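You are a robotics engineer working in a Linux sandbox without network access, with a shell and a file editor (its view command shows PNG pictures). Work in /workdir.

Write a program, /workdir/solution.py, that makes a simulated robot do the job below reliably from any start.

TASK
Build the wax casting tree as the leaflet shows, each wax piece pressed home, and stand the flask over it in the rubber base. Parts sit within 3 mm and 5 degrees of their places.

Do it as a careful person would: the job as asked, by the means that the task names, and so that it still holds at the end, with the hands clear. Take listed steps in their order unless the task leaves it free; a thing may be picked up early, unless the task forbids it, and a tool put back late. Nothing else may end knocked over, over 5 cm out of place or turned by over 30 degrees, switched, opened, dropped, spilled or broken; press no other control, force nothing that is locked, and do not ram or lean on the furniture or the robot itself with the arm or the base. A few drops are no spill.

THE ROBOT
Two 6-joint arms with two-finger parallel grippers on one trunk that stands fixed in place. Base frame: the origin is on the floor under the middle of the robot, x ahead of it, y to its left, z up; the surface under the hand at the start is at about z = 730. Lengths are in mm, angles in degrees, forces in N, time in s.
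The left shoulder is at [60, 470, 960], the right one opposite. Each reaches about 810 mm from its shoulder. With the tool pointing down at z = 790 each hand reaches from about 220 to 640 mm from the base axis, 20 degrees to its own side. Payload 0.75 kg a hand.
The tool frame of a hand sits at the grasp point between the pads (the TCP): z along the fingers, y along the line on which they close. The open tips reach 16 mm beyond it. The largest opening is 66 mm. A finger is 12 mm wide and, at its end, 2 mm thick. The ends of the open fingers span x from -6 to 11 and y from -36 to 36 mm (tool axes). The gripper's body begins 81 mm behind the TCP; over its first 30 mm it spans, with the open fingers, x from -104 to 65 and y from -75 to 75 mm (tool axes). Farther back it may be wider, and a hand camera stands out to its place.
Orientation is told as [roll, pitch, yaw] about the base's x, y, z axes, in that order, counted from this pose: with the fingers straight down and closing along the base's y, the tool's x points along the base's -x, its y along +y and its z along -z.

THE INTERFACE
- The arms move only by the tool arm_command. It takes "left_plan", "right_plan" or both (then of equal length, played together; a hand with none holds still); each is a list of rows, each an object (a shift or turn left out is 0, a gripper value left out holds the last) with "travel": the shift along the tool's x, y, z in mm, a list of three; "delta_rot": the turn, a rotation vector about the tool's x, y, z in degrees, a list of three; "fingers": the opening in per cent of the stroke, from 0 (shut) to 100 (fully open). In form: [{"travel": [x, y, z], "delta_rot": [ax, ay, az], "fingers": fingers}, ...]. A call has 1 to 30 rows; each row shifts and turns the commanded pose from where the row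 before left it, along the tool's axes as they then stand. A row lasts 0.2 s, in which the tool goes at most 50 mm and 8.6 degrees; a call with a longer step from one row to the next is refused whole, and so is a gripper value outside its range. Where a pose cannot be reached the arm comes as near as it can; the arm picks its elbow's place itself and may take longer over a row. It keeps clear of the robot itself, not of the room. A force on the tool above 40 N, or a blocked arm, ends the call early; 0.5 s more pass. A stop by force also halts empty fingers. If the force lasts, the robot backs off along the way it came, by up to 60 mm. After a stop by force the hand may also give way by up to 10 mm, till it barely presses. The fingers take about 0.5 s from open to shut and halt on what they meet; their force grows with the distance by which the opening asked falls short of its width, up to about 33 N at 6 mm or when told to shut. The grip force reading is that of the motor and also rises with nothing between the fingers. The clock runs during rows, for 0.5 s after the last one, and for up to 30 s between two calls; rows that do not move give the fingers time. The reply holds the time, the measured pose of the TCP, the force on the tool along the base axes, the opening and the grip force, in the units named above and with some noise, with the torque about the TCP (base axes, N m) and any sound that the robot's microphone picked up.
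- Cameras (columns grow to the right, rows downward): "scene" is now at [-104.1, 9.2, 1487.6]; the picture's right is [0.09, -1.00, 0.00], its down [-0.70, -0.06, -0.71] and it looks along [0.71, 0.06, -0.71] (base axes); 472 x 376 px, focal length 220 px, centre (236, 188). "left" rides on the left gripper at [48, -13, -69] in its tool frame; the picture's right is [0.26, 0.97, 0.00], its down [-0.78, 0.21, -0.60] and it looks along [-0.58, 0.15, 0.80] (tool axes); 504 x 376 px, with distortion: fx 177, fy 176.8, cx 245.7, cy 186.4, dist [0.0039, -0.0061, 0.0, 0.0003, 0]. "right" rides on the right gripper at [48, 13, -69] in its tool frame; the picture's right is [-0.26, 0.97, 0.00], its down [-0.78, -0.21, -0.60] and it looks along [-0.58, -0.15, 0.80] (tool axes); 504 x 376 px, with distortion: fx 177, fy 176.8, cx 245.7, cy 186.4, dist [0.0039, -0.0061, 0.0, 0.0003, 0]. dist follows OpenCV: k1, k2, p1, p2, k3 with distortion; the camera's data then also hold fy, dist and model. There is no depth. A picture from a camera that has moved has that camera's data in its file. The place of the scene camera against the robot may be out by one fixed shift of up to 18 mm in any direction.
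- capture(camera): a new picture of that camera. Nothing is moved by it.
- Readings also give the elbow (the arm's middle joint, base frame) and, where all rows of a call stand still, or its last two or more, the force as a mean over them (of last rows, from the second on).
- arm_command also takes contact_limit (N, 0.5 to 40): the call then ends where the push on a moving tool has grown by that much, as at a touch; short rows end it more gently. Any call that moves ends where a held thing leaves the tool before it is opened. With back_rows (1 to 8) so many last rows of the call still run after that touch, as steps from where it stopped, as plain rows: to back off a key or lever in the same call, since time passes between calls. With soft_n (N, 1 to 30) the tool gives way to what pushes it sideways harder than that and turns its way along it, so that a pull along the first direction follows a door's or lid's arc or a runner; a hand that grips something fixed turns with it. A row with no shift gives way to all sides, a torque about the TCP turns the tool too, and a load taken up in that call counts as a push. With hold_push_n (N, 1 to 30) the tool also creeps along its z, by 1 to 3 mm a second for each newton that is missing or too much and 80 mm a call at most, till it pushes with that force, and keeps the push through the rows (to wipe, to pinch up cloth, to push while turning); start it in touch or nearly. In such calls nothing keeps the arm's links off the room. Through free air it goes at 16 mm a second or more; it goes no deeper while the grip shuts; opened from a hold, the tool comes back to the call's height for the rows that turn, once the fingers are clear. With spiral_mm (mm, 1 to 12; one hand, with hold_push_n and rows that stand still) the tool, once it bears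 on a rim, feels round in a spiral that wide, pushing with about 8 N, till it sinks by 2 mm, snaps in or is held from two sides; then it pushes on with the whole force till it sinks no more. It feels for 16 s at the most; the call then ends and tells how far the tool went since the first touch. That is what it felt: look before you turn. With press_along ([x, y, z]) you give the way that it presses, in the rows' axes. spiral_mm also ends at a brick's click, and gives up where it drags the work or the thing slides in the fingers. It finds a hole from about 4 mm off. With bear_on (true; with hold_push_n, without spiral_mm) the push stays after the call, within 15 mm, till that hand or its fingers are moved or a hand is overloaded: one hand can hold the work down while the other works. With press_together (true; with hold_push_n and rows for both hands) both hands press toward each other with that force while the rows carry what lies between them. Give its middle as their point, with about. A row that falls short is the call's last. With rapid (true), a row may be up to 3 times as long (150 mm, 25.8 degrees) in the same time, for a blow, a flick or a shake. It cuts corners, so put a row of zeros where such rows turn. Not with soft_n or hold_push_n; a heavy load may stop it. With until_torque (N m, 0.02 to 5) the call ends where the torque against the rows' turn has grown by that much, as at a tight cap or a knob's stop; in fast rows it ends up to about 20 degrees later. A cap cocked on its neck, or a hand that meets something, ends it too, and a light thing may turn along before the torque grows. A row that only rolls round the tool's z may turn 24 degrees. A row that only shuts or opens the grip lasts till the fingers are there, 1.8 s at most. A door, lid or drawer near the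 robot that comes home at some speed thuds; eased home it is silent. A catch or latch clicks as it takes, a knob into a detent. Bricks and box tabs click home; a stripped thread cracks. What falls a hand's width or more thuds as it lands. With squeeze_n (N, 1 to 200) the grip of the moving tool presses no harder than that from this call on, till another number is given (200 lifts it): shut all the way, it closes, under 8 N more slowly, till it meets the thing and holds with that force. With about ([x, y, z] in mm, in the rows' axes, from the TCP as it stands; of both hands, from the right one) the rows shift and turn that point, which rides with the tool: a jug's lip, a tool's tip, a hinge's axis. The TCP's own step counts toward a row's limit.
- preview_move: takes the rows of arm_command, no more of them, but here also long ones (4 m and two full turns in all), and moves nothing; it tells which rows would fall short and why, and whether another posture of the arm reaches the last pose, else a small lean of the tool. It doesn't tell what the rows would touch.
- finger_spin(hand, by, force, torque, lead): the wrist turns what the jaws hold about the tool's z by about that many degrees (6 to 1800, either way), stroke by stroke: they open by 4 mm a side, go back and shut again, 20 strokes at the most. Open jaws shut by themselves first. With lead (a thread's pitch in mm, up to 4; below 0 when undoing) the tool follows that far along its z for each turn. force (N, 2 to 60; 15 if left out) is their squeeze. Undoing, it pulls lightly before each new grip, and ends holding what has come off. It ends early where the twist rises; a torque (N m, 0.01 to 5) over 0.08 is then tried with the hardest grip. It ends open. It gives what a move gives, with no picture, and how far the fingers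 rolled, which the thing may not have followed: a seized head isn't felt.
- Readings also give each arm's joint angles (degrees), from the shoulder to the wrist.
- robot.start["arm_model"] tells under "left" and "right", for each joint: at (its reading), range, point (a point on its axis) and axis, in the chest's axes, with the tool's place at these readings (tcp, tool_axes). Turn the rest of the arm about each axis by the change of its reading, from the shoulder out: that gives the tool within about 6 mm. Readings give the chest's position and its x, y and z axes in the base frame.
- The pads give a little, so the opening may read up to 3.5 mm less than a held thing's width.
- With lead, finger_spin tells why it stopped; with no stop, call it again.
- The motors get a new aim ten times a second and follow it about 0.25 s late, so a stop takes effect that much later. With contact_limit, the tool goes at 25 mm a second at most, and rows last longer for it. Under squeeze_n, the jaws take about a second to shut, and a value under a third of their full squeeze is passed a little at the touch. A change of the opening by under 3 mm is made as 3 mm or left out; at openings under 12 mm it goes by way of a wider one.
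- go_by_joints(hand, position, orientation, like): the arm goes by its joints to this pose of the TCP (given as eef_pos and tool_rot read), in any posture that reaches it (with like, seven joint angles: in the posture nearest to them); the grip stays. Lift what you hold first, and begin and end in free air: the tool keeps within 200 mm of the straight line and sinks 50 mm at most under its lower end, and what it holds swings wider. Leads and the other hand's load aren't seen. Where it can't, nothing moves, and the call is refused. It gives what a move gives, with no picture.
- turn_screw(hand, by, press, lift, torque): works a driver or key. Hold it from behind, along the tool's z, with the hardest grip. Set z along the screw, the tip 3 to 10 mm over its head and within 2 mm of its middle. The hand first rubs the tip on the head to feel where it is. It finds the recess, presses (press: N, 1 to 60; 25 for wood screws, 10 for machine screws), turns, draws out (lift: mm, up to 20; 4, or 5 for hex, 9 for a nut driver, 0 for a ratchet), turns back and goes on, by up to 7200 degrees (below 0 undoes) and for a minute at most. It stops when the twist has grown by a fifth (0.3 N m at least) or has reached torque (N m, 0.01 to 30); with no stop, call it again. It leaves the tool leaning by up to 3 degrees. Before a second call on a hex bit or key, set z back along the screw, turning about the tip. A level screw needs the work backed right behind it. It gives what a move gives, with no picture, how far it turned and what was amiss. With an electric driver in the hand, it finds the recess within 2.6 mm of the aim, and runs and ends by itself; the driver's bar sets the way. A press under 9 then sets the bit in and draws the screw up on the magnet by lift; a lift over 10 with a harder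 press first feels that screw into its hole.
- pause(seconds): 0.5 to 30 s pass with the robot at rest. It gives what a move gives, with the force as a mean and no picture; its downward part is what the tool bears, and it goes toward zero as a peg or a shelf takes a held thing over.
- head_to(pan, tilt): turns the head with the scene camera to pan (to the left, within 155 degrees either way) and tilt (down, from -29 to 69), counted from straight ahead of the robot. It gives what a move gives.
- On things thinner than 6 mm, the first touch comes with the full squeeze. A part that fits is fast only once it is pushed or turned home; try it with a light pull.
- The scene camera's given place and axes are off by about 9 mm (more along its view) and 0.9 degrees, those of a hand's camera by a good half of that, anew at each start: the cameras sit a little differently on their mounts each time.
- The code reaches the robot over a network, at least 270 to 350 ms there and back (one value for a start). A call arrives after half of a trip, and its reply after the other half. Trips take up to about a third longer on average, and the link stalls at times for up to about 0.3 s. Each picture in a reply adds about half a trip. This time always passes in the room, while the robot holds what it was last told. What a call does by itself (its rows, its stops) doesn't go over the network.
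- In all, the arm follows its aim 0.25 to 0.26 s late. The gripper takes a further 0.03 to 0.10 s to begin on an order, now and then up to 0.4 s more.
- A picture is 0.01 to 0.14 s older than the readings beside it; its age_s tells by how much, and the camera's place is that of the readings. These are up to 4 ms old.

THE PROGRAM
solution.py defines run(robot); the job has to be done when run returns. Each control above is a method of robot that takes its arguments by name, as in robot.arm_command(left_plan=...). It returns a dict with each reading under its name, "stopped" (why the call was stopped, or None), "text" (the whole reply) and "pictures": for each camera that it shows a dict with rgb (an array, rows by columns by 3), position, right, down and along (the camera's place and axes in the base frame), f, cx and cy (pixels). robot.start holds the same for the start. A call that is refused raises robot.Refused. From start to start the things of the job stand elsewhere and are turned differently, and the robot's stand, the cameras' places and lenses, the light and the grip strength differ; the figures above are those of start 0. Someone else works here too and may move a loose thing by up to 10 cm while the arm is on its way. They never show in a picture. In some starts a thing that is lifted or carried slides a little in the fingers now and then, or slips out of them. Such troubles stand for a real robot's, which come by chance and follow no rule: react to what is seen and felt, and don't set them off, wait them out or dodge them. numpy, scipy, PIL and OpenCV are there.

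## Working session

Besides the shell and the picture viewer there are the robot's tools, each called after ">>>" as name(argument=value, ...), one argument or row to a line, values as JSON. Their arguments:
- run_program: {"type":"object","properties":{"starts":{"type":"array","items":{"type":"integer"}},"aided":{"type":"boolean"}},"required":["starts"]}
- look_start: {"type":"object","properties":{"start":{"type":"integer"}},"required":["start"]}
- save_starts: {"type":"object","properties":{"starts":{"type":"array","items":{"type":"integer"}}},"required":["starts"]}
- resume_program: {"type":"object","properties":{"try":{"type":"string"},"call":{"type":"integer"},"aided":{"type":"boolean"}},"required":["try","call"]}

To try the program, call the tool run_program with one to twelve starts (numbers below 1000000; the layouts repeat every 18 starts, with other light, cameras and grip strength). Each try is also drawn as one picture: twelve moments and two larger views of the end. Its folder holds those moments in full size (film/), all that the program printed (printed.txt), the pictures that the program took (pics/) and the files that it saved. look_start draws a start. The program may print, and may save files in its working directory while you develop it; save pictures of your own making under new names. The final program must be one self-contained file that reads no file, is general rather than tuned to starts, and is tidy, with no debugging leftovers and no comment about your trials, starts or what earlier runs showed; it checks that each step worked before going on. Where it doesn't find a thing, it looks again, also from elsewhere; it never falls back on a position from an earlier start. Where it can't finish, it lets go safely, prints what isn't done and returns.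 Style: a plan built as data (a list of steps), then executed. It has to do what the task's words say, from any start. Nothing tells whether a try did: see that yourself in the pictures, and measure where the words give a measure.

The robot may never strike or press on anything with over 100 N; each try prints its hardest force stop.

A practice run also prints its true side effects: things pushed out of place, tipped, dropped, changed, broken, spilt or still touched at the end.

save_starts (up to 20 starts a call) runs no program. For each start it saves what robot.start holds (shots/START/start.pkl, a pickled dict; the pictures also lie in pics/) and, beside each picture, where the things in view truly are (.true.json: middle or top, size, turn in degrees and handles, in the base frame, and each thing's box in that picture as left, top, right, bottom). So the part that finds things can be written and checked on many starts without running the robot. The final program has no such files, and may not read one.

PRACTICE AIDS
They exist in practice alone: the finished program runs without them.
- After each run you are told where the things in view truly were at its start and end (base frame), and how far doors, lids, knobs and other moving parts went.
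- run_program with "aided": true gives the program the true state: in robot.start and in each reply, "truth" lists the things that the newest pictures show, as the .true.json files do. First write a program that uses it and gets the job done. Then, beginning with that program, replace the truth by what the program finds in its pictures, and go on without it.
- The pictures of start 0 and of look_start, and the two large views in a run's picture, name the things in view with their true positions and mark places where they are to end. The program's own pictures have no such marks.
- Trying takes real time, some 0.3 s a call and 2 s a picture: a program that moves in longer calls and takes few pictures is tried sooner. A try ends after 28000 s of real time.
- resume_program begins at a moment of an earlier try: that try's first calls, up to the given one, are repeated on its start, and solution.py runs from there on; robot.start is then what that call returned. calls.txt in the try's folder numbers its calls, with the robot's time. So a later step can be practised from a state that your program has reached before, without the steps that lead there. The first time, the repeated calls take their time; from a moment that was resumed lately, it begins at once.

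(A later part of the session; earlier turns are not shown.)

>>> run_program(
  starts=[45,43,56,57,59,62,64,66,68,69,70,71],
  aided=true,
)

```text
start 45: the program ran to its end; ended at 1117 s after 488 calls; force stops 0; side effects: none; picture: runs/035_start45/film.png
truly, at the start (base frame, mm): steel casting flask middle [465.0, -319.0, 809.0], turned 60.0 degrees; red wax tier middle [309.0, -353.0, 762.0], turned -53.0 degrees; green wax tier middle [314.0, -108.0, 766.0], turned 178.0 degrees; beeswax ring middle [360.0, 210.0, 762.0], turned -90.0 degrees; beeswax ring middle [360.0, 160.0, 762.0], turned -90.0 degrees; beeswax ring middle [360.0, 110.0, 762.0], turned -90.0 degrees; beeswax ring middle [360.0, 60.0, 762.0], turned -90.0 degrees; beeswax leaf middle [450.0, 210.0, 765.0], turned -90.0 degrees; beeswax leaf middle [450.0, 160.0, 765.0], turned -90.0 degrees; beeswax leaf middle [450.0, 110.0, 765.0], turned -90.0 degrees; beeswax leaf middle [450.0, 60.0, 765.0], turned -90.0 degrees; beeswax fan middle [540.0, 110.0, 764.0], turned -90.0 degrees; rubber sprue base middle [470.0, -80.0, 750.0], turned -90.0 degrees; casting kit board middle [450.0, -80.0, 741.0], turned -90.0 degrees; striped cloth middle [465.0, 413.0, 757.0], its own corners [[564.0, 461.0, 748.0], [596.0, 416.0, 744.0], [375.0, 295.0, 730.0], [369.0, 464.0, 730.0]], 29% lying open; casting tree leaflet middle [722.0, -88.0, 863.0], turned -90.0 degrees
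truly, at the end (base frame, mm): steel casting flask middle [471.0, -81.0, 817.0], turned -30.0 degrees; red wax tier middle [471.0, -80.0, 774.0], turned 91.0 degrees; green wax tier middle [471.0, -80.0, 814.0], turned -89.0 degrees; beeswax ring middle [471.0, -107.0, 790.0], turned -88.0 degrees; beeswax ring middle [444.0, -80.0, 790.0], turned -91.0 degrees; beeswax ring middle [471.0, -53.0, 790.0], turned -91.0 degrees; beeswax leaf middle [489.0, -62.0, 840.0], turned -89.0 degrees; beeswax leaf middle [453.0, -63.0, 840.0], turned -89.0 degrees; striped cloth middle [465.0, 413.0, 757.0], its own corners [[564.0, 461.0, 748.0], [596.0, 416.0, 744.0], [375.0, 295.0, 730.0], [369.0, 464.0, 730.0]], 29% lying open; cloth box middle [400.0, 765.0, 755.0], turned -90.0 degrees; cedar lid middle [647.0, 765.0, 748.0], turned -90.0 degrees
Done: find the board.
Done: find the tiers and the flask.
  ! call 61 None ['heard: snap']
Done: press the red tier into the base.
Done: bring the cups within reach.
  ! call 113 None ['heard: snap']
  ! call 148 None ['heard: snap']
  ! call 176 None ['heard: snap']
  ! call 209 None ['heard: snap']
Done: press the rings into the red cups.
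  ! call 251 None ['heard: snap']
Done: press the green tier into the red one.
  ! call 286 None ['heard: snap']
  ! call 320 None ['heard: snap']
  ! call 349 None ['heard: snap']
  ! call 382 None ['heard: snap']
Done: press the leaves into the green cups.
  ! call 416 None ['heard: snap']
Done: press the fan into the top.
Done: leave the tree square to the board.
Done: stand the flask in the base.
Done: take the hands clear.

start 43: the program ran to its end; ended at 1271 s after 543 calls; force stops 0; side effects: none; picture: runs/035_start43/film.png
truly, at the start (base frame, mm): steel casting flask middle [567.0, -290.0, 809.0], turned -180.0 degrees; red wax tier middle [396.0, -246.0, 762.0], turned -170.0 degrees; green wax tier middle [408.0, -15.0, 766.0], turned -52.0 degrees; beeswax ring middle [460.0, 260.0, 762.0], turned -90.0 degrees; beeswax ring middle [460.0, 210.0, 762.0], turned -90.0 degrees; beeswax ring middle [460.0, 160.0, 762.0], turned -90.0 degrees; beeswax ring middle [460.0, 110.0, 762.0], turned -90.0 degrees; beeswax leaf middle [550.0, 260.0, 765.0], turned -90.0 degrees; beeswax leaf middle [550.0, 210.0, 765.0], turned -90.0 degrees; beeswax leaf middle [550.0, 160.0, 765.0], turned -90.0 degrees; beeswax fan middle [640.0, 160.0, 764.0], turned -90.0 degrees; rubber sprue base middle [570.0, -30.0, 750.0], turned -90.0 degrees; casting kit board middle [550.0, -30.0, 741.0], turned -90.0 degrees; striped cloth middle [565.0, 463.0, 757.0], its own corners [[664.0, 511.0, 748.0], [696.0, 466.0, 744.0], [475.0, 345.0, 730.0], [469.0, 514.0, 730.0]], 29% lying open
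truly, at the end (base frame, mm): steel casting flask middle [569.0, -30.0, 817.0], turned -121.0 degrees; red wax tier middle [569.0, -30.0, 774.0], turned -91.0 degrees; green wax tier middle [569.0, -30.0, 814.0], turned 179.0 degrees; beeswax ring middle [569.0, -57.0, 790.0], turned -90.0 degrees; beeswax ring middle [596.0, -30.0, 790.0], turned -90.0 degrees; beeswax ring middle [570.0, -3.0, 790.0], turned -91.0 degrees; beeswax leaf middle [587.0, -13.0, 840.0], turned -92.0 degrees; beeswax leaf middle [552.0, -12.0, 840.0], turned -90.0 degrees; striped cloth middle [565.0, 463.0, 757.0], its own corners [[664.0, 511.0, 748.0], [696.0, 466.0, 744.0], [475.0, 345.0, 730.0], [469.0, 514.0, 730.0]], 29% lying open; cloth box middle [500.0, 815.0, 755.0], turned -90.0 degrees
Done: find the board.
Done: find the tiers and the flask.
  ! call 70 None ['heard: snap']
Done: press the red tier into the base.
Done: bring the cups within reach.
  ! call 110 None ['heard: snap']
  ! call 134 None ['heard: snap']
  ! call 185 None ['heard: snap']
  ! call 216 None ['heard: snap']
Done: press the rings into the red cups.
  ! call 255 None ['heard: snap']
Done: press the green tier into the red one.
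  ! call 294 None ['heard: snap']
  ! call 333 None ['heard: snap']
  ! call 365 None ['heard: snap']
  ! call 398 None ['heard: snap']
Done: press the leaves into the green cups.
  ! call 467 None ['heard: snap']
Done: press the fan into the top.
Done: leave the tree square to the board.
Done: stand the flask in the base.
Done: take the hands clear.

start 56: the program ran to its end; ended at 1589 s after 579 calls; force stops 0; side effects: none; picture: runs/035_start56/film.png
truly, at the start (base frame, mm): steel casting flask middle [416.0, -229.0, 809.0], turned 153.0 degrees; red wax tier middle [309.0, -81.0, 762.0], turned 108.0 degrees; green wax tier middle [528.0, -273.0, 766.0], turned -54.0 degrees; beeswax ring middle [310.0, 210.0, 762.0], turned -90.0 degrees; beeswax ring middle [310.0, 160.0, 762.0], turned -90.0 degrees; beeswax ring middle [310.0, 110.0, 762.0], turned -90.0 degrees; beeswax leaf middle [400.0, 260.0, 765.0], turned -90.0 degrees; beeswax leaf middle [400.0, 210.0, 765.0], turned -90.0 degrees; beeswax leaf middle [400.0, 160.0, 765.0], turned -90.0 degrees; beeswax leaf middle [400.0, 110.0, 765.0], turned -90.0 degrees; beeswax fan middle [490.0, 160.0, 764.0], turned -90.0 degrees; rubber sprue base middle [420.0, -30.0, 750.0], turned -90.0 degrees; striped cloth middle [415.0, 463.0, 757.0], its own corners [[514.0, 511.0, 748.0], [546.0, 466.0, 744.0], [325.0, 345.0, 730.0], [319.0, 514.0, 730.0]], 29% lying open; casting kit board middle [400.0, -30.0, 741.0], turned -90.0 degrees; casting tree leaflet middle [675.0, -137.0, 863.0], turned -90.0 degrees
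truly, at the end (base frame, mm): steel casting flask middle [420.0, -30.0, 817.0], turned 134.0 degrees; red wax tier middle [420.0, -29.0, 774.0], turned 89.0 degrees; green wax tier middle [420.0, -29.0, 814.0], turned -1.0 degrees; beeswax ring middle [419.0, -56.0, 790.0], turned 89.0 degrees; beeswax ring middle [447.0, -30.0, 790.0], turned -90.0 degrees; beeswax ring middle [393.0, -29.0, 790.0], turned -90.0 degrees; beeswax ring middle [420.0, -2.0, 790.0], turned -90.0 degrees; beeswax leaf middle [402.0, -46.0, 840.0], turned -93.0 degrees; beeswax leaf middle [402.0, -11.0, 840.0], turned -90.0 degrees; striped cloth middle [415.0, 463.0, 757.0], its own corners [[514.0, 511.0, 748.0], [546.0, 466.0, 744.0], [325.0, 345.0, 730.0], [319.0, 514.0, 730.0]], 29% lying open; cloth box middle [350.0, 815.0, 755.0], turned -90.0 degrees; casting tree leaflet middle [675.0, -137.0, 863.0], turned -90.0 degrees; cedar lid middle [597.0, 815.0, 748.0], turned -90.0 degrees
Done: find the board.
Done: find the tiers and the flask.
  ! call 68 None ['heard: snap']
Done: press the red tier into the base.
Done: bring the cups within reach.
  ! call 107 None ['heard: snap']
  ! call 140 None ['heard: snap']
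  ! call 187 None ['heard: snap']
  ! call 217 None ['heard: snap']
Done: press the rings into the red cups.
  ! call 256 None ['heard: snap']
Done: press the green tier into the red one.
Trying again: the leaf is not where it was.
Trying again: the leaf is not where it was.
Trying again: the leaf is not where it was.
Trying again: the leaf is not where it was.
Trying again: the leaf is not where it was.
Trying again: the leaf is not where it was.
Trying again: the leaf is not where it was.
Trying again: the leaf is not where it was.
Trying again: the leaf is not where it was.
Trying again: the leaf is not where it was.
  ! call 395 None ['heard: snap']
  ! call 425 None ['heard: snap']
  ! call 454 None ['heard: snap']
  ! call 488 None ['heard: snap']
Done: press the leaves into the green cups.
  ! call 521 None ['heard: snap']
Done: press the fan into the top.
Done: leave the tree square to the board.
Done: stand the flask in the base.
Done: take the hands clear.

start 57: the program ran to its end; ended at 1090 s after 458 calls; force stops 0; side effects: none; picture: runs/035_start57/film.png
truly, at the start (base frame, mm): steel casting flask middle [494.0, -247.0, 809.0], turned -80.0 degrees; red wax tier middle [350.0, -194.0, 762.0], turned -6.0 degrees; green wax tier middle [340.0, -436.0, 748.0], turned 102.0 degrees; beeswax ring middle [310.0, 210.0, 762.0], turned -90.0 degrees; beeswax ring middle [310.0, 160.0, 762.0], turned -90.0 degrees; beeswax ring middle [310.0, 110.0, 762.0], turned -90.0 degrees; beeswax ring middle [310.0, 60.0, 762.0], turned -90.0 degrees; beeswax leaf middle [400.0, 210.0, 765.0], turned -90.0 degrees; beeswax leaf middle [400.0, 160.0, 765.0], turned -90.0 degrees; beeswax leaf middle [400.0, 110.0, 765.0], turned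 -90.0 degrees; beeswax leaf middle [400.0, 60.0, 765.0], turned -90.0 degrees; beeswax fan middle [490.0, 110.0, 764.0], turned -90.0 degrees; casting kit board middle [400.0, -80.0, 741.0], turned -90.0 degrees; rubber sprue base middle [420.0, -80.0, 750.0], turned -90.0 degrees; striped cloth middle [415.0, 413.0, 757.0], its own corners [[514.0, 461.0, 748.0], [546.0, 416.0, 744.0], [325.0, 295.0, 730.0], [319.0, 464.0, 730.0]], 29% lying open; casting tree leaflet middle [674.0, 12.0, 863.0], turned -91.0 degrees
truly, at the end (base frame, mm): steel casting flask middle [421.0, -81.0, 817.0], turned -166.0 degrees; red wax tier middle [420.0, -81.0, 774.0], turned 179.0 degrees; green wax tier middle [420.0, -81.0, 814.0], turned 179.0 degrees; striped cloth middle [415.0, 413.0, 757.0], its own corners [[514.0, 461.0, 748.0], [546.0, 416.0, 744.0], [325.0, 295.0, 730.0], [319.0, 464.0, 730.0]], 29% lying open; cloth box middle [350.0, 765.0, 755.0], turned -90.0 degrees; cedar lid middle [597.0, 765.0, 748.0], turned -90.0 degrees
Done: find the board.
Done: find the tiers and the flask.
  ! call 64 None ['heard: snap']
Done: press the red tier into the base.
Done: bring the cups within reach.
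  ! call 97 None ['heard: snap']
  ! call 122 None ['heard: snap']
  ! call 155 None ['heard: snap']
  ! call 188 None ['heard: snap']
Done: press the rings into the red cups.
  ! call 226 None ['heard: snap']
Done: press the green tier into the red one.
  ! call 258 None ['heard: snap']
  ! call 296 None ['heard: snap']
  ! call 330 None ['heard: snap']
  ! call 359 None ['heard: snap']
Done: press the leaves into the green cups.
  ! call 390 None ['heard: snap']
Done: press the fan into the top.
Done: leave the tree square to the board.
Done: stand the flask in the base.
Done: take the hands clear.

start 59: the program ran to its end; ended at 1063 s after 453 calls; force stops 0; side effects: none; picture: runs/035_start59/film.png
truly, at the start (base frame, mm): steel casting flask middle [481.0, -229.0, 809.0], turned 105.0 degrees; red wax tier middle [390.0, -190.0, 759.0], turned 90.0 degrees; green wax tier middle [298.0, 14.0, 766.0], turned 86.0 degrees; beeswax ring middle [360.0, 360.0, 762.0], turned -90.0 degrees; beeswax ring middle [360.0, 310.0, 762.0], turned -90.0 degrees; beeswax ring middle [360.0, 260.0, 762.0], turned -90.0 degrees; beeswax ring middle [360.0, 210.0, 762.0], turned -90.0 degrees; beeswax leaf middle [450.0, 360.0, 765.0], turned -90.0 degrees; beeswax leaf middle [450.0, 310.0, 765.0], turned -90.0 degrees; beeswax leaf middle [450.0, 260.0, 765.0], turned -90.0 degrees; beeswax leaf middle [450.0, 210.0, 765.0], turned -90.0 degrees; beeswax fan middle [540.0, 260.0, 764.0], turned -90.0 degrees; casting kit board middle [450.0, 70.0, 741.0], turned -90.0 degrees; rubber sprue base middle [470.0, 70.0, 750.0], turned -90.0 degrees; striped cloth middle [465.0, 563.0, 757.0], its own corners [[564.0, 611.0, 748.0], [596.0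, 566.0, 744.0], [375.0, 445.0, 730.0], [369.0, 614.0, 730.0]], 29% lying open
truly, at the end (base frame, mm): steel casting flask middle [471.0, 70.0, 817.0], turned -120.0 degrees; red wax tier middle [471.0, 70.0, 774.0], turned 180.0 degrees; green wax tier middle [471.0, 70.0, 814.0], turned 89.0 degrees; beeswax ring middle [471.0, 43.0, 790.0], turned 90.0 degrees; beeswax ring middle [498.0, 70.0, 790.0], turned 91.0 degrees; beeswax ring middle [444.0, 71.0, 790.0], turned -90.0 degrees; beeswax ring middle [471.0, 97.0, 790.0], turned -90.0 degrees; beeswax leaf middle [489.0, 88.0, 840.0], turned -92.0 degrees; beeswax leaf middle [454.0, 88.0, 840.0], turned -89.0 degrees; striped cloth middle [465.0, 563.0, 757.0], its own corners [[564.0, 611.0, 748.0], [596.0, 566.0, 744.0], [375.0, 445.0, 730.0], [369.0, 614.0, 730.0]], 29% lying open
Done: find the board.
Done: find the tiers and the flask.
  ! call 68 None ['heard: snap']
Done: press the red tier into the base.
Done: bring the cups within reach.
  ! call 102 None ['heard: snap']
  ! call 133 None ['heard: snap']
  ! call 166 None ['heard: snap']
  ! call 193 None ['heard: snap']
Done: press the rings into the red cups.
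  ! call 233 None ['heard: snap']
Done: press the green tier into the red one.
  ! call 268 None ['heard: snap']
  ! call 300 None ['heard: snap']
  ! call 334 None ['heard: snap']
  ! call 365 None ['heard: snap']
Done: press the leaves into the green cups.
  ! call 397 None ['heard: snap']
Done: press the fan into the top.
Done: leave the tree square to the board.
Done: stand the flask in the base.
Done: take the hands clear.

start 62: the program ran to its end; ended at 1121 s after 467 calls; force stops 0; side effects: none; picture: runs/035_start62/film.png
truly, at the start (base frame, mm): steel casting flask middle [479.0, -251.0, 809.0], turned -164.0 degrees; red wax tier middle [314.0, -204.0, 762.0], turned -125.0 degrees; green wax tier middle [297.0, -40.0, 766.0], turned 145.0 degrees; beeswax ring middle [360.0, 260.0, 762.0], turned -90.0 degrees; beeswax ring middle [360.0, 210.0, 762.0], turned -90.0 degrees; beeswax ring middle [360.0, 160.0, 762.0], turned -90.0 degrees; beeswax ring middle [360.0, 110.0, 762.0], turned -90.0 degrees; beeswax leaf middle [450.0, 260.0, 765.0], turned -90.0 degrees; beeswax leaf middle [450.0, 210.0, 765.0], turned -90.0 degrees; beeswax leaf middle [450.0, 160.0, 765.0], turned -90.0 degrees; beeswax leaf middle [450.0, 110.0, 765.0], turned -90.0 degrees; beeswax fan middle [540.0, 160.0, 764.0], turned -90.0 degrees; rubber sprue base middle [470.0, -30.0, 750.0], turned -90.0 degrees; casting kit board middle [450.0, -30.0, 741.0], turned -90.0 degrees; striped cloth middle [465.0, 463.0, 757.0], its own corners [[564.0, 511.0, 748.0], [596.0, 466.0, 744.0], [375.0, 345.0, 730.0], [369.0, 514.0, 730.0]], 29% lying open; casting tree leaflet middle [728.0, 11.0, 863.0], turned -89.0 degrees
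truly, at the end (base frame, mm): steel casting flask middle [471.0, -30.0, 817.0], turned -60.0 degrees; red wax tier middle [471.0, -30.0, 774.0], turned 0.0 degrees; green wax tier middle [471.0, -30.0, 814.0], turned -90.0 degrees; beeswax ring middle [470.0, -57.0, 790.0], turned -90.0 degrees; beeswax ring middle [498.0, -30.0, 790.0], turned -91.0 degrees; beeswax ring middle [444.0, -30.0, 790.0], turned -89.0 degrees; beeswax ring middle [471.0, -3.0, 790.0], turned -89.0 degrees; beeswax leaf middle [453.0, -47.0, 840.0], turned -91.0 degrees; beeswax leaf middle [453.0, -12.0, 840.0], turned -91.0 degrees; striped cloth middle [465.0, 463.0, 757.0], its own corners [[564.0, 511.0, 748.0], [596.0, 466.0, 744.0], [375.0, 345.0, 730.0], [369.0, 514.0, 730.0]], 29% lying open; cloth box middle [400.0, 815.0, 755.0], turned -90.0 degrees
Done: find the board.
Done: find the tiers and the flask.
  ! call 63 None ['heard: snap']
Done: press the red tier into the base.
Done: bring the cups within reach.
  ! call 100 None ['heard: snap']
  ! call 130 None ['heard: snap']
  ! call 165 None ['heard: snap']
  ! call 198 None ['heard: snap']
Done: press the rings into the red cups.
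  ! call 233 None ['heard: snap']
Done: press the green tier into the red one.
  ! call 267 None ['heard: snap']
  ! call 298 None ['heard: snap']
  ! call 332 None ['heard: snap']
  ! call 363 None ['heard: snap']
Done: press the leaves into the green cups.
  ! call 397 None ['heard: snap']
Done: press the fan into the top.
Done: leave the tree square to the board.
Done: stand the flask in the base.
Done: take the hands clear.

start 64: the program ran to its end; ended at 1058 s after 454 calls; force stops 0; side effects: none; picture: runs/035_start64/film.png
truly, at the start (base frame, mm): steel casting flask middle [500.0, -265.0, 809.0], turned 118.0 degrees; red wax tier middle [268.0, -130.0, 750.0], turned 38.0 degrees; green wax tier middle [361.0, 34.0, 766.0], turned 130.0 degrees; beeswax ring middle [360.0, 310.0, 762.0], turned -90.0 degrees; beeswax ring middle [360.0, 260.0, 762.0], turned -90.0 degrees; beeswax ring middle [360.0, 210.0, 762.0], turned -90.0 degrees; beeswax ring middle [360.0, 160.0, 762.0], turned -90.0 degrees; beeswax leaf middle [450.0, 310.0, 765.0], turned -90.0 degrees; beeswax leaf middle [450.0, 260.0, 765.0], turned -90.0 degrees; beeswax leaf middle [450.0, 210.0, 765.0], turned -90.0 degrees; beeswax leaf middle [450.0, 160.0, 765.0], turned -90.0 degrees; beeswax fan middle [540.0, 210.0, 764.0], turned -90.0 degrees; rubber sprue base middle [470.0, 20.0, 750.0], turned -90.0 degrees; casting kit board middle [450.0, 20.0, 741.0], turned -90.0 degrees; striped cloth middle [465.0, 513.0, 757.0], its own corners [[564.0, 561.0, 748.0], [596.0, 516.0, 744.0], [375.0, 395.0, 730.0], [369.0, 564.0, 730.0]], 29% lying open; casting tree leaflet middle [728.0, 109.0, 863.0], turned -90.0 degrees
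truly, at the end (base frame, mm): steel casting flask middle [472.0, 19.0, 817.0], turned 89.0 degrees; red wax tier middle [471.0, 20.0, 774.0], turned -91.0 degrees; green wax tier middle [471.0, 20.0, 814.0], turned 90.0 degrees; beeswax ring middle [470.0, -7.0, 790.0], turned -90.0 degrees; beeswax ring middle [444.0, 21.0, 790.0], turned -90.0 degrees; beeswax ring middle [471.0, 47.0, 790.0], turned -91.0 degrees; beeswax leaf middle [453.0, 3.0, 840.0], turned -91.0 degrees; beeswax leaf middle [488.0, 2.0, 840.0], turned -91.0 degrees; beeswax leaf middle [453.0, 38.0, 840.0], turned -91.0 degrees; beeswax fan middle [471.0, 20.0, 852.0], turned -89.0 degrees; striped cloth middle [465.0, 513.0, 757.0], its own corners [[564.0, 561.0, 748.0], [596.0, 516.0, 744.0], [375.0, 395.0, 730.0], [369.0, 564.0, 730.0]], 29% lying open
Done: find the board.
Done: find the tiers and the flask.
  ! call 81 None ['heard: snap']
Done: press the red tier into the base.
Done: bring the cups within reach.
  ! call 114 None ['heard: snap']
  ! call 140 None ['heard: snap']
  ! call 174 None ['heard: snap']
  ! call 199 None ['heard: snap']
Done: press the rings into the red cups.
  ! call 236 None ['heard: snap']
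Done: press the green tier into the red one.
  ! call 270 None ['heard: snap']
  ! call 300 None ['heard: snap']
  ! call 330 None ['heard: snap']
  ! call 363 None ['heard: snap']
Done: press the leaves into the green cups.
  ! call 397 None ['heard: snap']
Done: press the fan into the top.
Done: leave the tree square to the board.
Done: stand the flask in the base.
Done: take the hands clear.

start 66: the program ran to its end; ended at 1009 s after 440 calls; force stops 0; side effects: none; picture: runs/035_start66/film.png
truly, at the start (base frame, mm): steel casting flask middle [464.0, -207.0, 809.0], turned 14.0 degrees; red wax tier middle [333.0, -1.0, 762.0], turned -168.0 degrees; green wax tier middle [451.0, -351.0, 766.0], turned -56.0 degrees; beeswax ring middle [360.0, 260.0, 762.0], turned -90.0 degrees; beeswax ring middle [360.0, 210.0, 762.0], turned -90.0 degrees; beeswax ring middle [360.0, 160.0, 762.0], turned -90.0 degrees; beeswax ring middle [360.0, 110.0, 762.0], turned -90.0 degrees; beeswax leaf middle [450.0, 260.0, 765.0], turned -90.0 degrees; beeswax leaf middle [450.0, 210.0, 765.0], turned -90.0 degrees; beeswax leaf middle [450.0, 160.0, 765.0], turned -90.0 degrees; beeswax leaf middle [450.0, 110.0, 765.0], turned -90.0 degrees; beeswax fan middle [540.0, 160.0, 764.0], turned -90.0 degrees; casting kit board middle [450.0, -30.0, 741.0], turned -90.0 degrees; rubber sprue base middle [470.0, -30.0, 750.0], turned -90.0 degrees; striped cloth middle [465.0, 463.0, 757.0], its own corners [[564.0, 511.0, 748.0], [596.0, 466.0, 744.0], [375.0, 345.0, 730.0], [369.0, 514.0, 730.0]], 29% lying open
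truly, at the end (base frame, mm): steel casting flask middle [471.0, -32.0, 817.0], turned 0.0 degrees; red wax tier middle [471.0, -31.0, 774.0], turned 89.0 degrees; green wax tier middle [471.0, -31.0, 814.0], turned -90.0 degrees; beeswax ring middle [498.0, -31.0, 790.0], turned -90.0 degrees; beeswax ring middle [444.0, -31.0, 790.0], turned -90.0 degrees; beeswax ring middle [471.0, -4.0, 790.0], turned -91.0 degrees; beeswax leaf middle [489.0, -13.0, 840.0], turned -93.0 degrees; beeswax leaf middle [454.0, -13.0, 840.0], turned -89.0 degrees; striped cloth middle [465.0, 463.0, 757.0], its own corners [[564.0, 511.0, 748.0], [596.0, 466.0, 744.0], [375.0, 345.0, 730.0], [369.0, 514.0, 730.0]], 29% lying open; cloth box middle [400.0, 815.0, 755.0], turned -90.0 degrees
Done: find the board.
Done: find the tiers and the flask.
  ! call 60 None ['heard: snap']
Done: press the red tier into the base.
Done: bring the cups within reach.
  ! call 98 None ['heard: snap']
  ! call 129 None ['heard: snap']
  ! call 157 None ['heard: snap']
  ! call 187 None ['heard: snap']
Done: press the rings into the red cups.
  ! call 225 None ['heard: snap']
Done: press the green tier into the red one.
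  ! call 258 None ['heard: snap']
  ! call 289 None ['heard: snap']
  ! call 322 None ['heard: snap']
  ! call 353 None ['heard: snap']
Done: press the leaves into the green cups.
  ! call 385 None ['heard: snap']
Done: press the fan into the top.
Done: leave the tree square to the board.
Done: stand the flask in the base.
Done: take the hands clear.

start 68: the program ran to its end; ended at 1052 s after 452 calls; force stops 0; side effects: none; picture: runs/035_start68/film.png
truly, at the start (base frame, mm): steel casting flask middle [489.0, -310.0, 809.0], turned 134.0 degrees; red wax tier middle [299.0, -233.0, 762.0], turned -68.0 degrees; green wax tier middle [304.0, -41.0, 766.0], turned 33.0 degrees; beeswax ring middle [310.0, 260.0, 762.0], turned -90.0 degrees; beeswax ring middle [310.0, 210.0, 762.0], turned -90.0 degrees; beeswax ring middle [310.0, 160.0, 762.0], turned -90.0 degrees; beeswax ring middle [310.0, 110.0, 762.0], turned -90.0 degrees; beeswax leaf middle [400.0, 260.0, 765.0], turned -90.0 degrees; beeswax leaf middle [400.0, 210.0, 765.0], turned -90.0 degrees; beeswax leaf middle [400.0, 160.0, 765.0], turned -90.0 degrees; beeswax leaf middle [400.0, 110.0, 765.0], turned -90.0 degrees; beeswax fan middle [490.0, 160.0, 764.0], turned -90.0 degrees; rubber sprue base middle [420.0, -30.0, 750.0], turned -90.0 degrees; casting kit board middle [400.0, -30.0, 741.0], turned -90.0 degrees; casting tree leaflet middle [675.0, -45.0, 863.0], turned -90.0 degrees; striped cloth middle [415.0, 463.0, 757.0], its own corners [[514.0, 511.0, 748.0], [546.0, 466.0, 744.0], [325.0, 345.0, 730.0], [319.0, 514.0, 730.0]], 29% lying open
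truly, at the end (base frame, mm): steel casting flask middle [420.0, -29.0, 817.0], turned 109.0 degrees; red wax tier middle [420.0, -29.0, 774.0], turned 93.0 degrees; green wax tier middle [420.0, -29.0, 814.0], turned 93.0 degrees; beeswax ring middle [447.0, -28.0, 790.0], turned -88.0 degrees; beeswax ring middle [393.0, -30.0, 790.0], turned -87.0 degrees; beeswax ring middle [419.0, -2.0, 790.0], turned -88.0 degrees; beeswax leaf middle [437.0, -11.0, 840.0], turned -88.0 degrees; beeswax leaf middle [402.0, -12.0, 840.0], turned -88.0 degrees; striped cloth middle [415.0, 463.0, 757.0], its own corners [[514.0, 511.0, 748.0], [546.0, 466.0, 744.0], [325.0, 345.0, 730.0], [319.0, 514.0, 730.0]], 29% lying open; cloth box middle [350.0, 815.0, 755.0], turned -90.0 degrees; cedar lid middle [597.0, 815.0, 748.0], turned -90.0 degrees
Done: find the board.
Done: find the tiers and the flask.
  ! call 48 None ['left hand out of reach, approached as far as the arm can: row 14 (row 14: the arm would meet the other arm; short by 27.0 mm and 3.0 degrees)']
  ! call 66 None ['heard: snap']
Done: press the red tier into the base.
Done: bring the cups within reach.
  ! call 98 None ['heard: snap']
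  ! call 126 None ['heard: snap']
  ! call 161 None ['heard: snap']
  ! call 194 None ['heard: snap']
Done: press the rings into the red cups.
  ! call 232 None ['heard: snap']
Done: press the green tier into the red one.
  ! call 268 None ['heard: snap']
  ! call 301 None ['heard: snap']
  ! call 331 None ['heard: snap']
  ! call 363 None ['heard: snap']
Done: press the leaves into the green cups.
  ! call 395 None ['heard: snap']
Done: press the fan into the top.
Done: leave the tree square to the board.
Done: stand the flask in the base.
Done: take the hands clear.

start 69: the program ran to its end; ended at 1207 s after 517 calls; force stops 0; side effects: none; picture: runs/035_start69/film.png
truly, at the start (base frame, mm): steel casting flask middle [337.0, -150.0, 809.0], turned -25.0 degrees; red wax tier middle [441.0, -370.0, 762.0], turned 153.0 degrees; green wax tier middle [577.0, -210.0, 766.0], turned 137.0 degrees; beeswax ring middle [360.0, 160.0, 762.0], turned -90.0 degrees; beeswax ring middle [360.0, 110.0, 762.0], turned -90.0 degrees; beeswax ring middle [360.0, 60.0, 762.0], turned -90.0 degrees; beeswax ring middle [360.0, 10.0, 762.0], turned -90.0 degrees; beeswax leaf middle [450.0, 160.0, 765.0], turned -90.0 degrees; beeswax leaf middle [450.0, 110.0, 765.0], turned -90.0 degrees; beeswax leaf middle [450.0, 60.0, 765.0], turned -90.0 degrees; beeswax fan middle [540.0, 60.0, 764.0], turned -90.0 degrees; rubber sprue base middle [470.0, -130.0, 750.0], turned -90.0 degrees; casting kit board middle [450.0, -130.0, 741.0], turned -90.0 degrees; striped cloth middle [465.0, 363.0, 757.0], its own corners [[564.0, 411.0, 748.0], [596.0, 366.0, 744.0], [375.0, 245.0, 730.0], [369.0, 414.0, 730.0]], 29% lying open; casting tree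 leaflet middle [728.0, -130.0, 863.0], turned -90.0 degrees
truly, at the end (base frame, mm): steel casting flask middle [471.0, -131.0, 817.0], turned -151.0 degrees; red wax tier middle [471.0, -130.0, 774.0], turned 180.0 degrees; green wax tier middle [471.0, -130.0, 814.0], turned -180.0 degrees; beeswax ring middle [444.0, -130.0, 790.0], turned -91.0 degrees; beeswax ring middle [498.0, -130.0, 790.0], turned -91.0 degrees; beeswax leaf middle [489.0, -148.0, 840.0], turned -88.0 degrees; beeswax leaf middle [453.0, -112.0, 840.0], turned -90.0 degrees; beeswax leaf middle [489.0, -112.0, 840.0], turned -89.0 degrees; striped cloth middle [465.0, 363.0, 757.0], its own corners [[564.0, 411.0, 748.0], [596.0, 366.0, 744.0], [375.0, 245.0, 730.0], [369.0, 414.0, 730.0]], 29% lying open; cloth box middle [400.0, 715.0, 755.0], turned -90.0 degrees; cedar lid middle [647.0, 715.0, 748.0], turned -90.0 degrees; rubber sprue base middle [471.0, -130.0, 750.0], turned -90.0 degrees; casting kit board middle [450.0, -130.0, 741.0], turned -90.0 degrees
Done: find the board.
Done: find the tiers and the flask.
  ! call 61 None ['heard: snap']
Done: press the red tier into the base.
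Done: bring the cups within reach.
  ! call 88 None ['heard: snap']
  ! call 119 None ['heard: snap']
  ! call 152 None ['heard: snap']
  ! call 186 None ['heard: snap']
Done: press the rings into the red cups.
  ! call 219 None ['heard: snap']
Done: press the green tier into the red one.
  ! call 254 None ['heard: snap']
  ! call 290 None ['heard: snap']
  ! call 328 None ['heard: snap']
  ! call 391 None ['heard: snap']
Done: press the leaves into the green cups.
  ! call 461 None ['heard: snap']
Done: press the fan into the top.
Done: leave the tree square to the board.
Done: stand the flask in the base.
Done: take the hands clear.

start 70: the program ran to its end; ended at 1129 s after 482 calls; force stops 0; side effects: none; picture: runs/035_start70/film.png
truly, at the start (base frame, mm): steel casting flask middle [459.0, -365.0, 809.0], turned 127.0 degrees; red wax tier middle [572.0, -43.0, 762.0], turned -169.0 degrees; green wax tier middle [334.0, -364.0, 766.0], turned -116.0 degrees; beeswax ring middle [360.0, 210.0, 762.0], turned -90.0 degrees; beeswax ring middle [360.0, 160.0, 762.0], turned -90.0 degrees; beeswax ring middle [360.0, 110.0, 762.0], turned -90.0 degrees; beeswax ring middle [360.0, 60.0, 762.0], turned -90.0 degrees; beeswax leaf middle [450.0, 210.0, 765.0], turned -90.0 degrees; beeswax leaf middle [450.0, 160.0, 765.0], turned -90.0 degrees; beeswax leaf middle [450.0, 110.0, 765.0], turned -90.0 degrees; beeswax leaf middle [450.0, 60.0, 765.0], turned -90.0 degrees; beeswax fan middle [540.0, 110.0, 764.0], turned -90.0 degrees; rubber sprue base middle [470.0, -80.0, 750.0], turned -90.0 degrees; casting kit board middle [450.0, -80.0, 741.0], turned -90.0 degrees; striped cloth middle [465.0, 413.0, 757.0], its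 own corners [[564.0, 461.0, 748.0], [596.0, 416.0, 744.0], [375.0, 295.0, 730.0], [369.0, 464.0, 730.0]], 29% lying open
truly, at the end (base frame, mm): steel casting flask middle [471.0, -80.0, 817.0], turned 134.0 degrees; red wax tier middle [471.0, -79.0, 774.0], turned 179.0 degrees; green wax tier middle [471.0, -79.0, 814.0], turned -91.0 degrees; beeswax ring middle [498.0, -80.0, 790.0], turned -90.0 degrees; beeswax ring middle [444.0, -79.0, 790.0], turned -89.0 degrees; beeswax ring middle [471.0, -52.0, 790.0], turned -91.0 degrees; beeswax leaf middle [488.0, -62.0, 840.0], turned -92.0 degrees; beeswax leaf middle [453.0, -61.0, 840.0], turned -93.0 degrees; striped cloth middle [465.0, 413.0, 757.0], its own corners [[564.0, 461.0, 748.0], [596.0, 416.0, 744.0], [375.0, 295.0, 730.0], [369.0, 464.0, 730.0]], 29% lying open; cloth box middle [400.0, 765.0, 755.0], turned -90.0 degrees; cedar lid middle [647.0, 765.0, 748.0], turned -90.0 degrees
Done: find the board.
Done: find the tiers and the flask.
  ! call 66 None ['heard: snap']
Done: press the red tier into the base.
Done: bring the cups within reach.
  ! call 111 None ['heard: snap']
  ! call 140 None ['heard: snap']
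  ! call 173 None ['heard: snap']
  ! call 205 None ['heard: snap']
Done: press the rings into the red cups.
  ! call 224 None ["left hand out of reach, approached as far as the arm can: row 18 (row 18: the arm can't take that pose from this posture; short by 11.0 mm and 1.0 degrees)"]
  ! call 242 None ['heard: snap']
Done: press the green tier into the red one.
  ! call 278 None ['heard: snap']
  ! call 309 None ['heard: snap']
  ! call 341 None ['heard: snap']
  ! call 376 None ['heard: snap']
Done: press the leaves into the green cups.
  ! call 410 None ['heard: snap']
Done: press the fan into the top.
Done: leave the tree square to the board.
Done: stand the flask in the base.
Done: take the hands clear.

start 71: the program ran to its end; ended at 1086 s after 470 calls; force stops 0; side effects: none; picture: runs/035_start71/film.png
truly, at the start (base frame, mm): steel casting flask middle [483.0, -283.0, 809.0], turned 135.0 degrees; red wax tier middle [343.0, -331.0, 750.0], turned -129.0 degrees; green wax tier middle [385.0, -179.0, 766.0], turned -81.0 degrees; beeswax ring middle [360.0, 310.0, 762.0], turned -90.0 degrees; beeswax ring middle [360.0, 260.0, 762.0], turned -90.0 degrees; beeswax ring middle [360.0, 210.0, 762.0], turned -90.0 degrees; beeswax ring middle [360.0, 160.0, 762.0], turned -90.0 degrees; beeswax leaf middle [450.0, 310.0, 765.0], turned -90.0 degrees; beeswax leaf middle [450.0, 260.0, 765.0], turned -90.0 degrees; beeswax leaf middle [450.0, 210.0, 765.0], turned -90.0 degrees; beeswax leaf middle [450.0, 160.0, 765.0], turned -90.0 degrees; beeswax fan middle [540.0, 210.0, 764.0], turned -90.0 degrees; rubber sprue base middle [470.0, 20.0, 750.0], turned -90.0 degrees; casting kit board middle [450.0, 20.0, 741.0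], turned -90.0 degrees
truly, at the end (base frame, mm): steel casting flask middle [470.0, 18.0, 817.0], turned -119.0 degrees; red wax tier middle [470.0, 19.0, 774.0], turned 0.0 degrees; green wax tier middle [470.0, 19.0, 814.0], turned 0.0 degrees; beeswax ring middle [470.0, -8.0, 790.0], turned -89.0 degrees; beeswax ring middle [470.0, 46.0, 790.0], turned -90.0 degrees; beeswax leaf middle [452.0, 1.0, 840.0], turned -91.0 degrees; beeswax leaf middle [488.0, 1.0, 840.0], turned -91.0 degrees; beeswax leaf middle [488.0, 36.0, 840.0], turned -91.0 degrees; beeswax leaf middle [452.0, 37.0, 840.0], turned -92.0 degrees; beeswax fan middle [470.0, 19.0, 852.0], turned -90.0 degrees; striped cloth middle [465.0, 513.0, 757.0], its own corners [[564.0, 561.0, 748.0], [596.0, 516.0, 744.0], [375.0, 395.0, 730.0], [369.0, 564.0, 730.0]], 29% lying open
Done: find the board.
Done: find the tiers and the flask.
  ! call 63 None ['heard: snap']
Done: press the red tier into the base.
Done: bring the cups within reach.
  ! call 97 None ['heard: snap']
  ! call 130 None ['heard: snap']
  ! call 158 None ['heard: snap']
  ! call 184 None ['heard: snap']
Done: press the rings into the red cups.
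  ! call 213 None ['heard: snap']
Done: press the green tier into the red one.
  ! call 251 None ['heard: snap']
  ! call 299 None ['heard: snap']
  ! call 331 None ['heard: snap']
  ! call 362 None ['heard: snap']
Done: press the leaves into the green cups.
  ! call 394 None ['heard: snap']
Done: press the fan into the top.
Done: leave the tree square to the board.
Done: stand the flask in the base.
Done: take the hands clear.
```

```bash
cd /workdir; ls; ls runs | tail -30; wc -l src/*; cat mk.sh
```

```text
ba.py
dev.py
e1.py
e10.py
e11.py
e12.py
e2.py
e3.py
e4.py
e5.py
e6.py
e7.py
e8.py
e9.py
ed.py
env.py
fake.py
fing.pkl
fits12.pkl
fits30.pkl
kin.py
kit0.py
lib0.py
lib1.py
mk.sh
o1.txt
o2.txt
p.py
pics
replay.py
runs
sf.py
shots
show.py
sol_032.py
solution.py
src
src_024
src_025
src_026
src_031
src_035
st
start0
t1.pkl
t1.py
t10.py
t11.py
t12.py
t13.py
t14.py
t15.py
t16.py
t17.py
t18.py
t19.py
t2.pkl
t2.py
t20.py
t21.py
t22.py
t23.py
t24.py
t25.py
t3.py
t30.py
t31.py
t32.py
t33.py
t34.py
t35.py
t36.py
t4.py
t40.py
t41.py
t41b.py
t42.py
t42b.py
t43.py
t44.py
t45.py
t46.py
t47.py
t48.py
t49.py
t5.py
t50.py
t51.py
t52.py
t53.py
t54.py
t55.py
t56.py
t57.py
t58.py
t59.py
t6.py
t60.py
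t61.py
t62.py
t63.py
t64.py
t65.py
t66.py
t67.py
t68.py
t69.py
t7.py
t70.py
t71.py
t72.py
t73.py
t74.py
t75.py
t76.py
t77.py
t8.py
t80.py
t81.py
t82.py
t83.py
t84.py
t85.py
t86.py
t87.py
t87b.py
t88.py
t89.py
t9.py
t90.py
t91.py
t92.py
t93.py
t94.py
t95.py
t96.py
t97.py
t98.py
t99.py
tools.py
v
vis.py
x1.py
x10.py
x11.py
x12.py
x13.py
x2.py
x3.py
x4.py
x5.py
x6.py
x7.py
x8.py
x9.py
xf.py
xk.py
xk_old.py
xs.py
xt.py
yaws.py
028_start33
029_start24
029_start33
030_start24
030_start36
031_start24
031_start36
032_start24
032_start37
032_start40
032_start43
033_start43
034_start42
034_start43
034_start45
034_start47
034_start49
034_start54
035_start43
035_start45
035_start56
035_start57
035_start59
035_start62
035_start64
035_start66
035_start68
035_start69
035_start70
035_start71
   213 src/a_geometry.py
    88 src/b_models.py
    99 src/c_belief.py
   237 src/d_vision.py
   346 src/e_arm.py
    70 src/f_world.py
   177 src/g_motion.py
   232 src/h_search.py
   251 src/i_grasp.py
   304 src/j_handle.py
    97 src/k_job.py
  2114 total
#!/bin/bash
# usage: mk.sh [experiment.py]  -> solution.py with the dev wrapper ; mk.sh final -> clean
cd /workdir
if [ "$1" = final ]; then cat src/*.py > solution.py; else cat src/*.py xk.py $1 dev.py > solution.py; fi
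python3 -c "import ast;ast.parse(open('solution.py').read())" && wc -l solution.py
```

```bash
cd /workdir; cat runs/035_start56/printed.txt | head -80; grep -n "" runs/035_start56/trace.txt | wc -l
```

```text
Done: find the board.
Done: find the tiers and the flask.
  ! call 68 None ['heard: snap']
Done: press the red tier into the base.
Done: bring the cups within reach.
  ! call 107 None ['heard: snap']
  ! call 140 None ['heard: snap']
  ! call 187 None ['heard: snap']
  ! call 217 None ['heard: snap']
Done: press the rings into the red cups.
  ! call 256 None ['heard: snap']
Done: press the green tier into the red one.
Trying again: the leaf is not where it was.
Trying again: the leaf is not where it was.
Trying again: the leaf is not where it was.
Trying again: the leaf is not where it was.
Trying again: the leaf is not where it was.
Trying again: the leaf is not where it was.
Trying again: the leaf is not where it was.
Trying again: the leaf is not where it was.
Trying again: the leaf is not where it was.
Trying again: the leaf is not where it was.
  ! call 395 None ['heard: snap']
  ! call 425 None ['heard: snap']
  ! call 454 None ['heard: snap']
  ! call 488 None ['heard: snap']
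Done: press the leaves into the green cups.
  ! call 521 None ['heard: snap']
Done: press the fan into the top.
Done: leave the tree square to the board.
Done: stand the flask in the base.
Done: take the hands clear.
275
```

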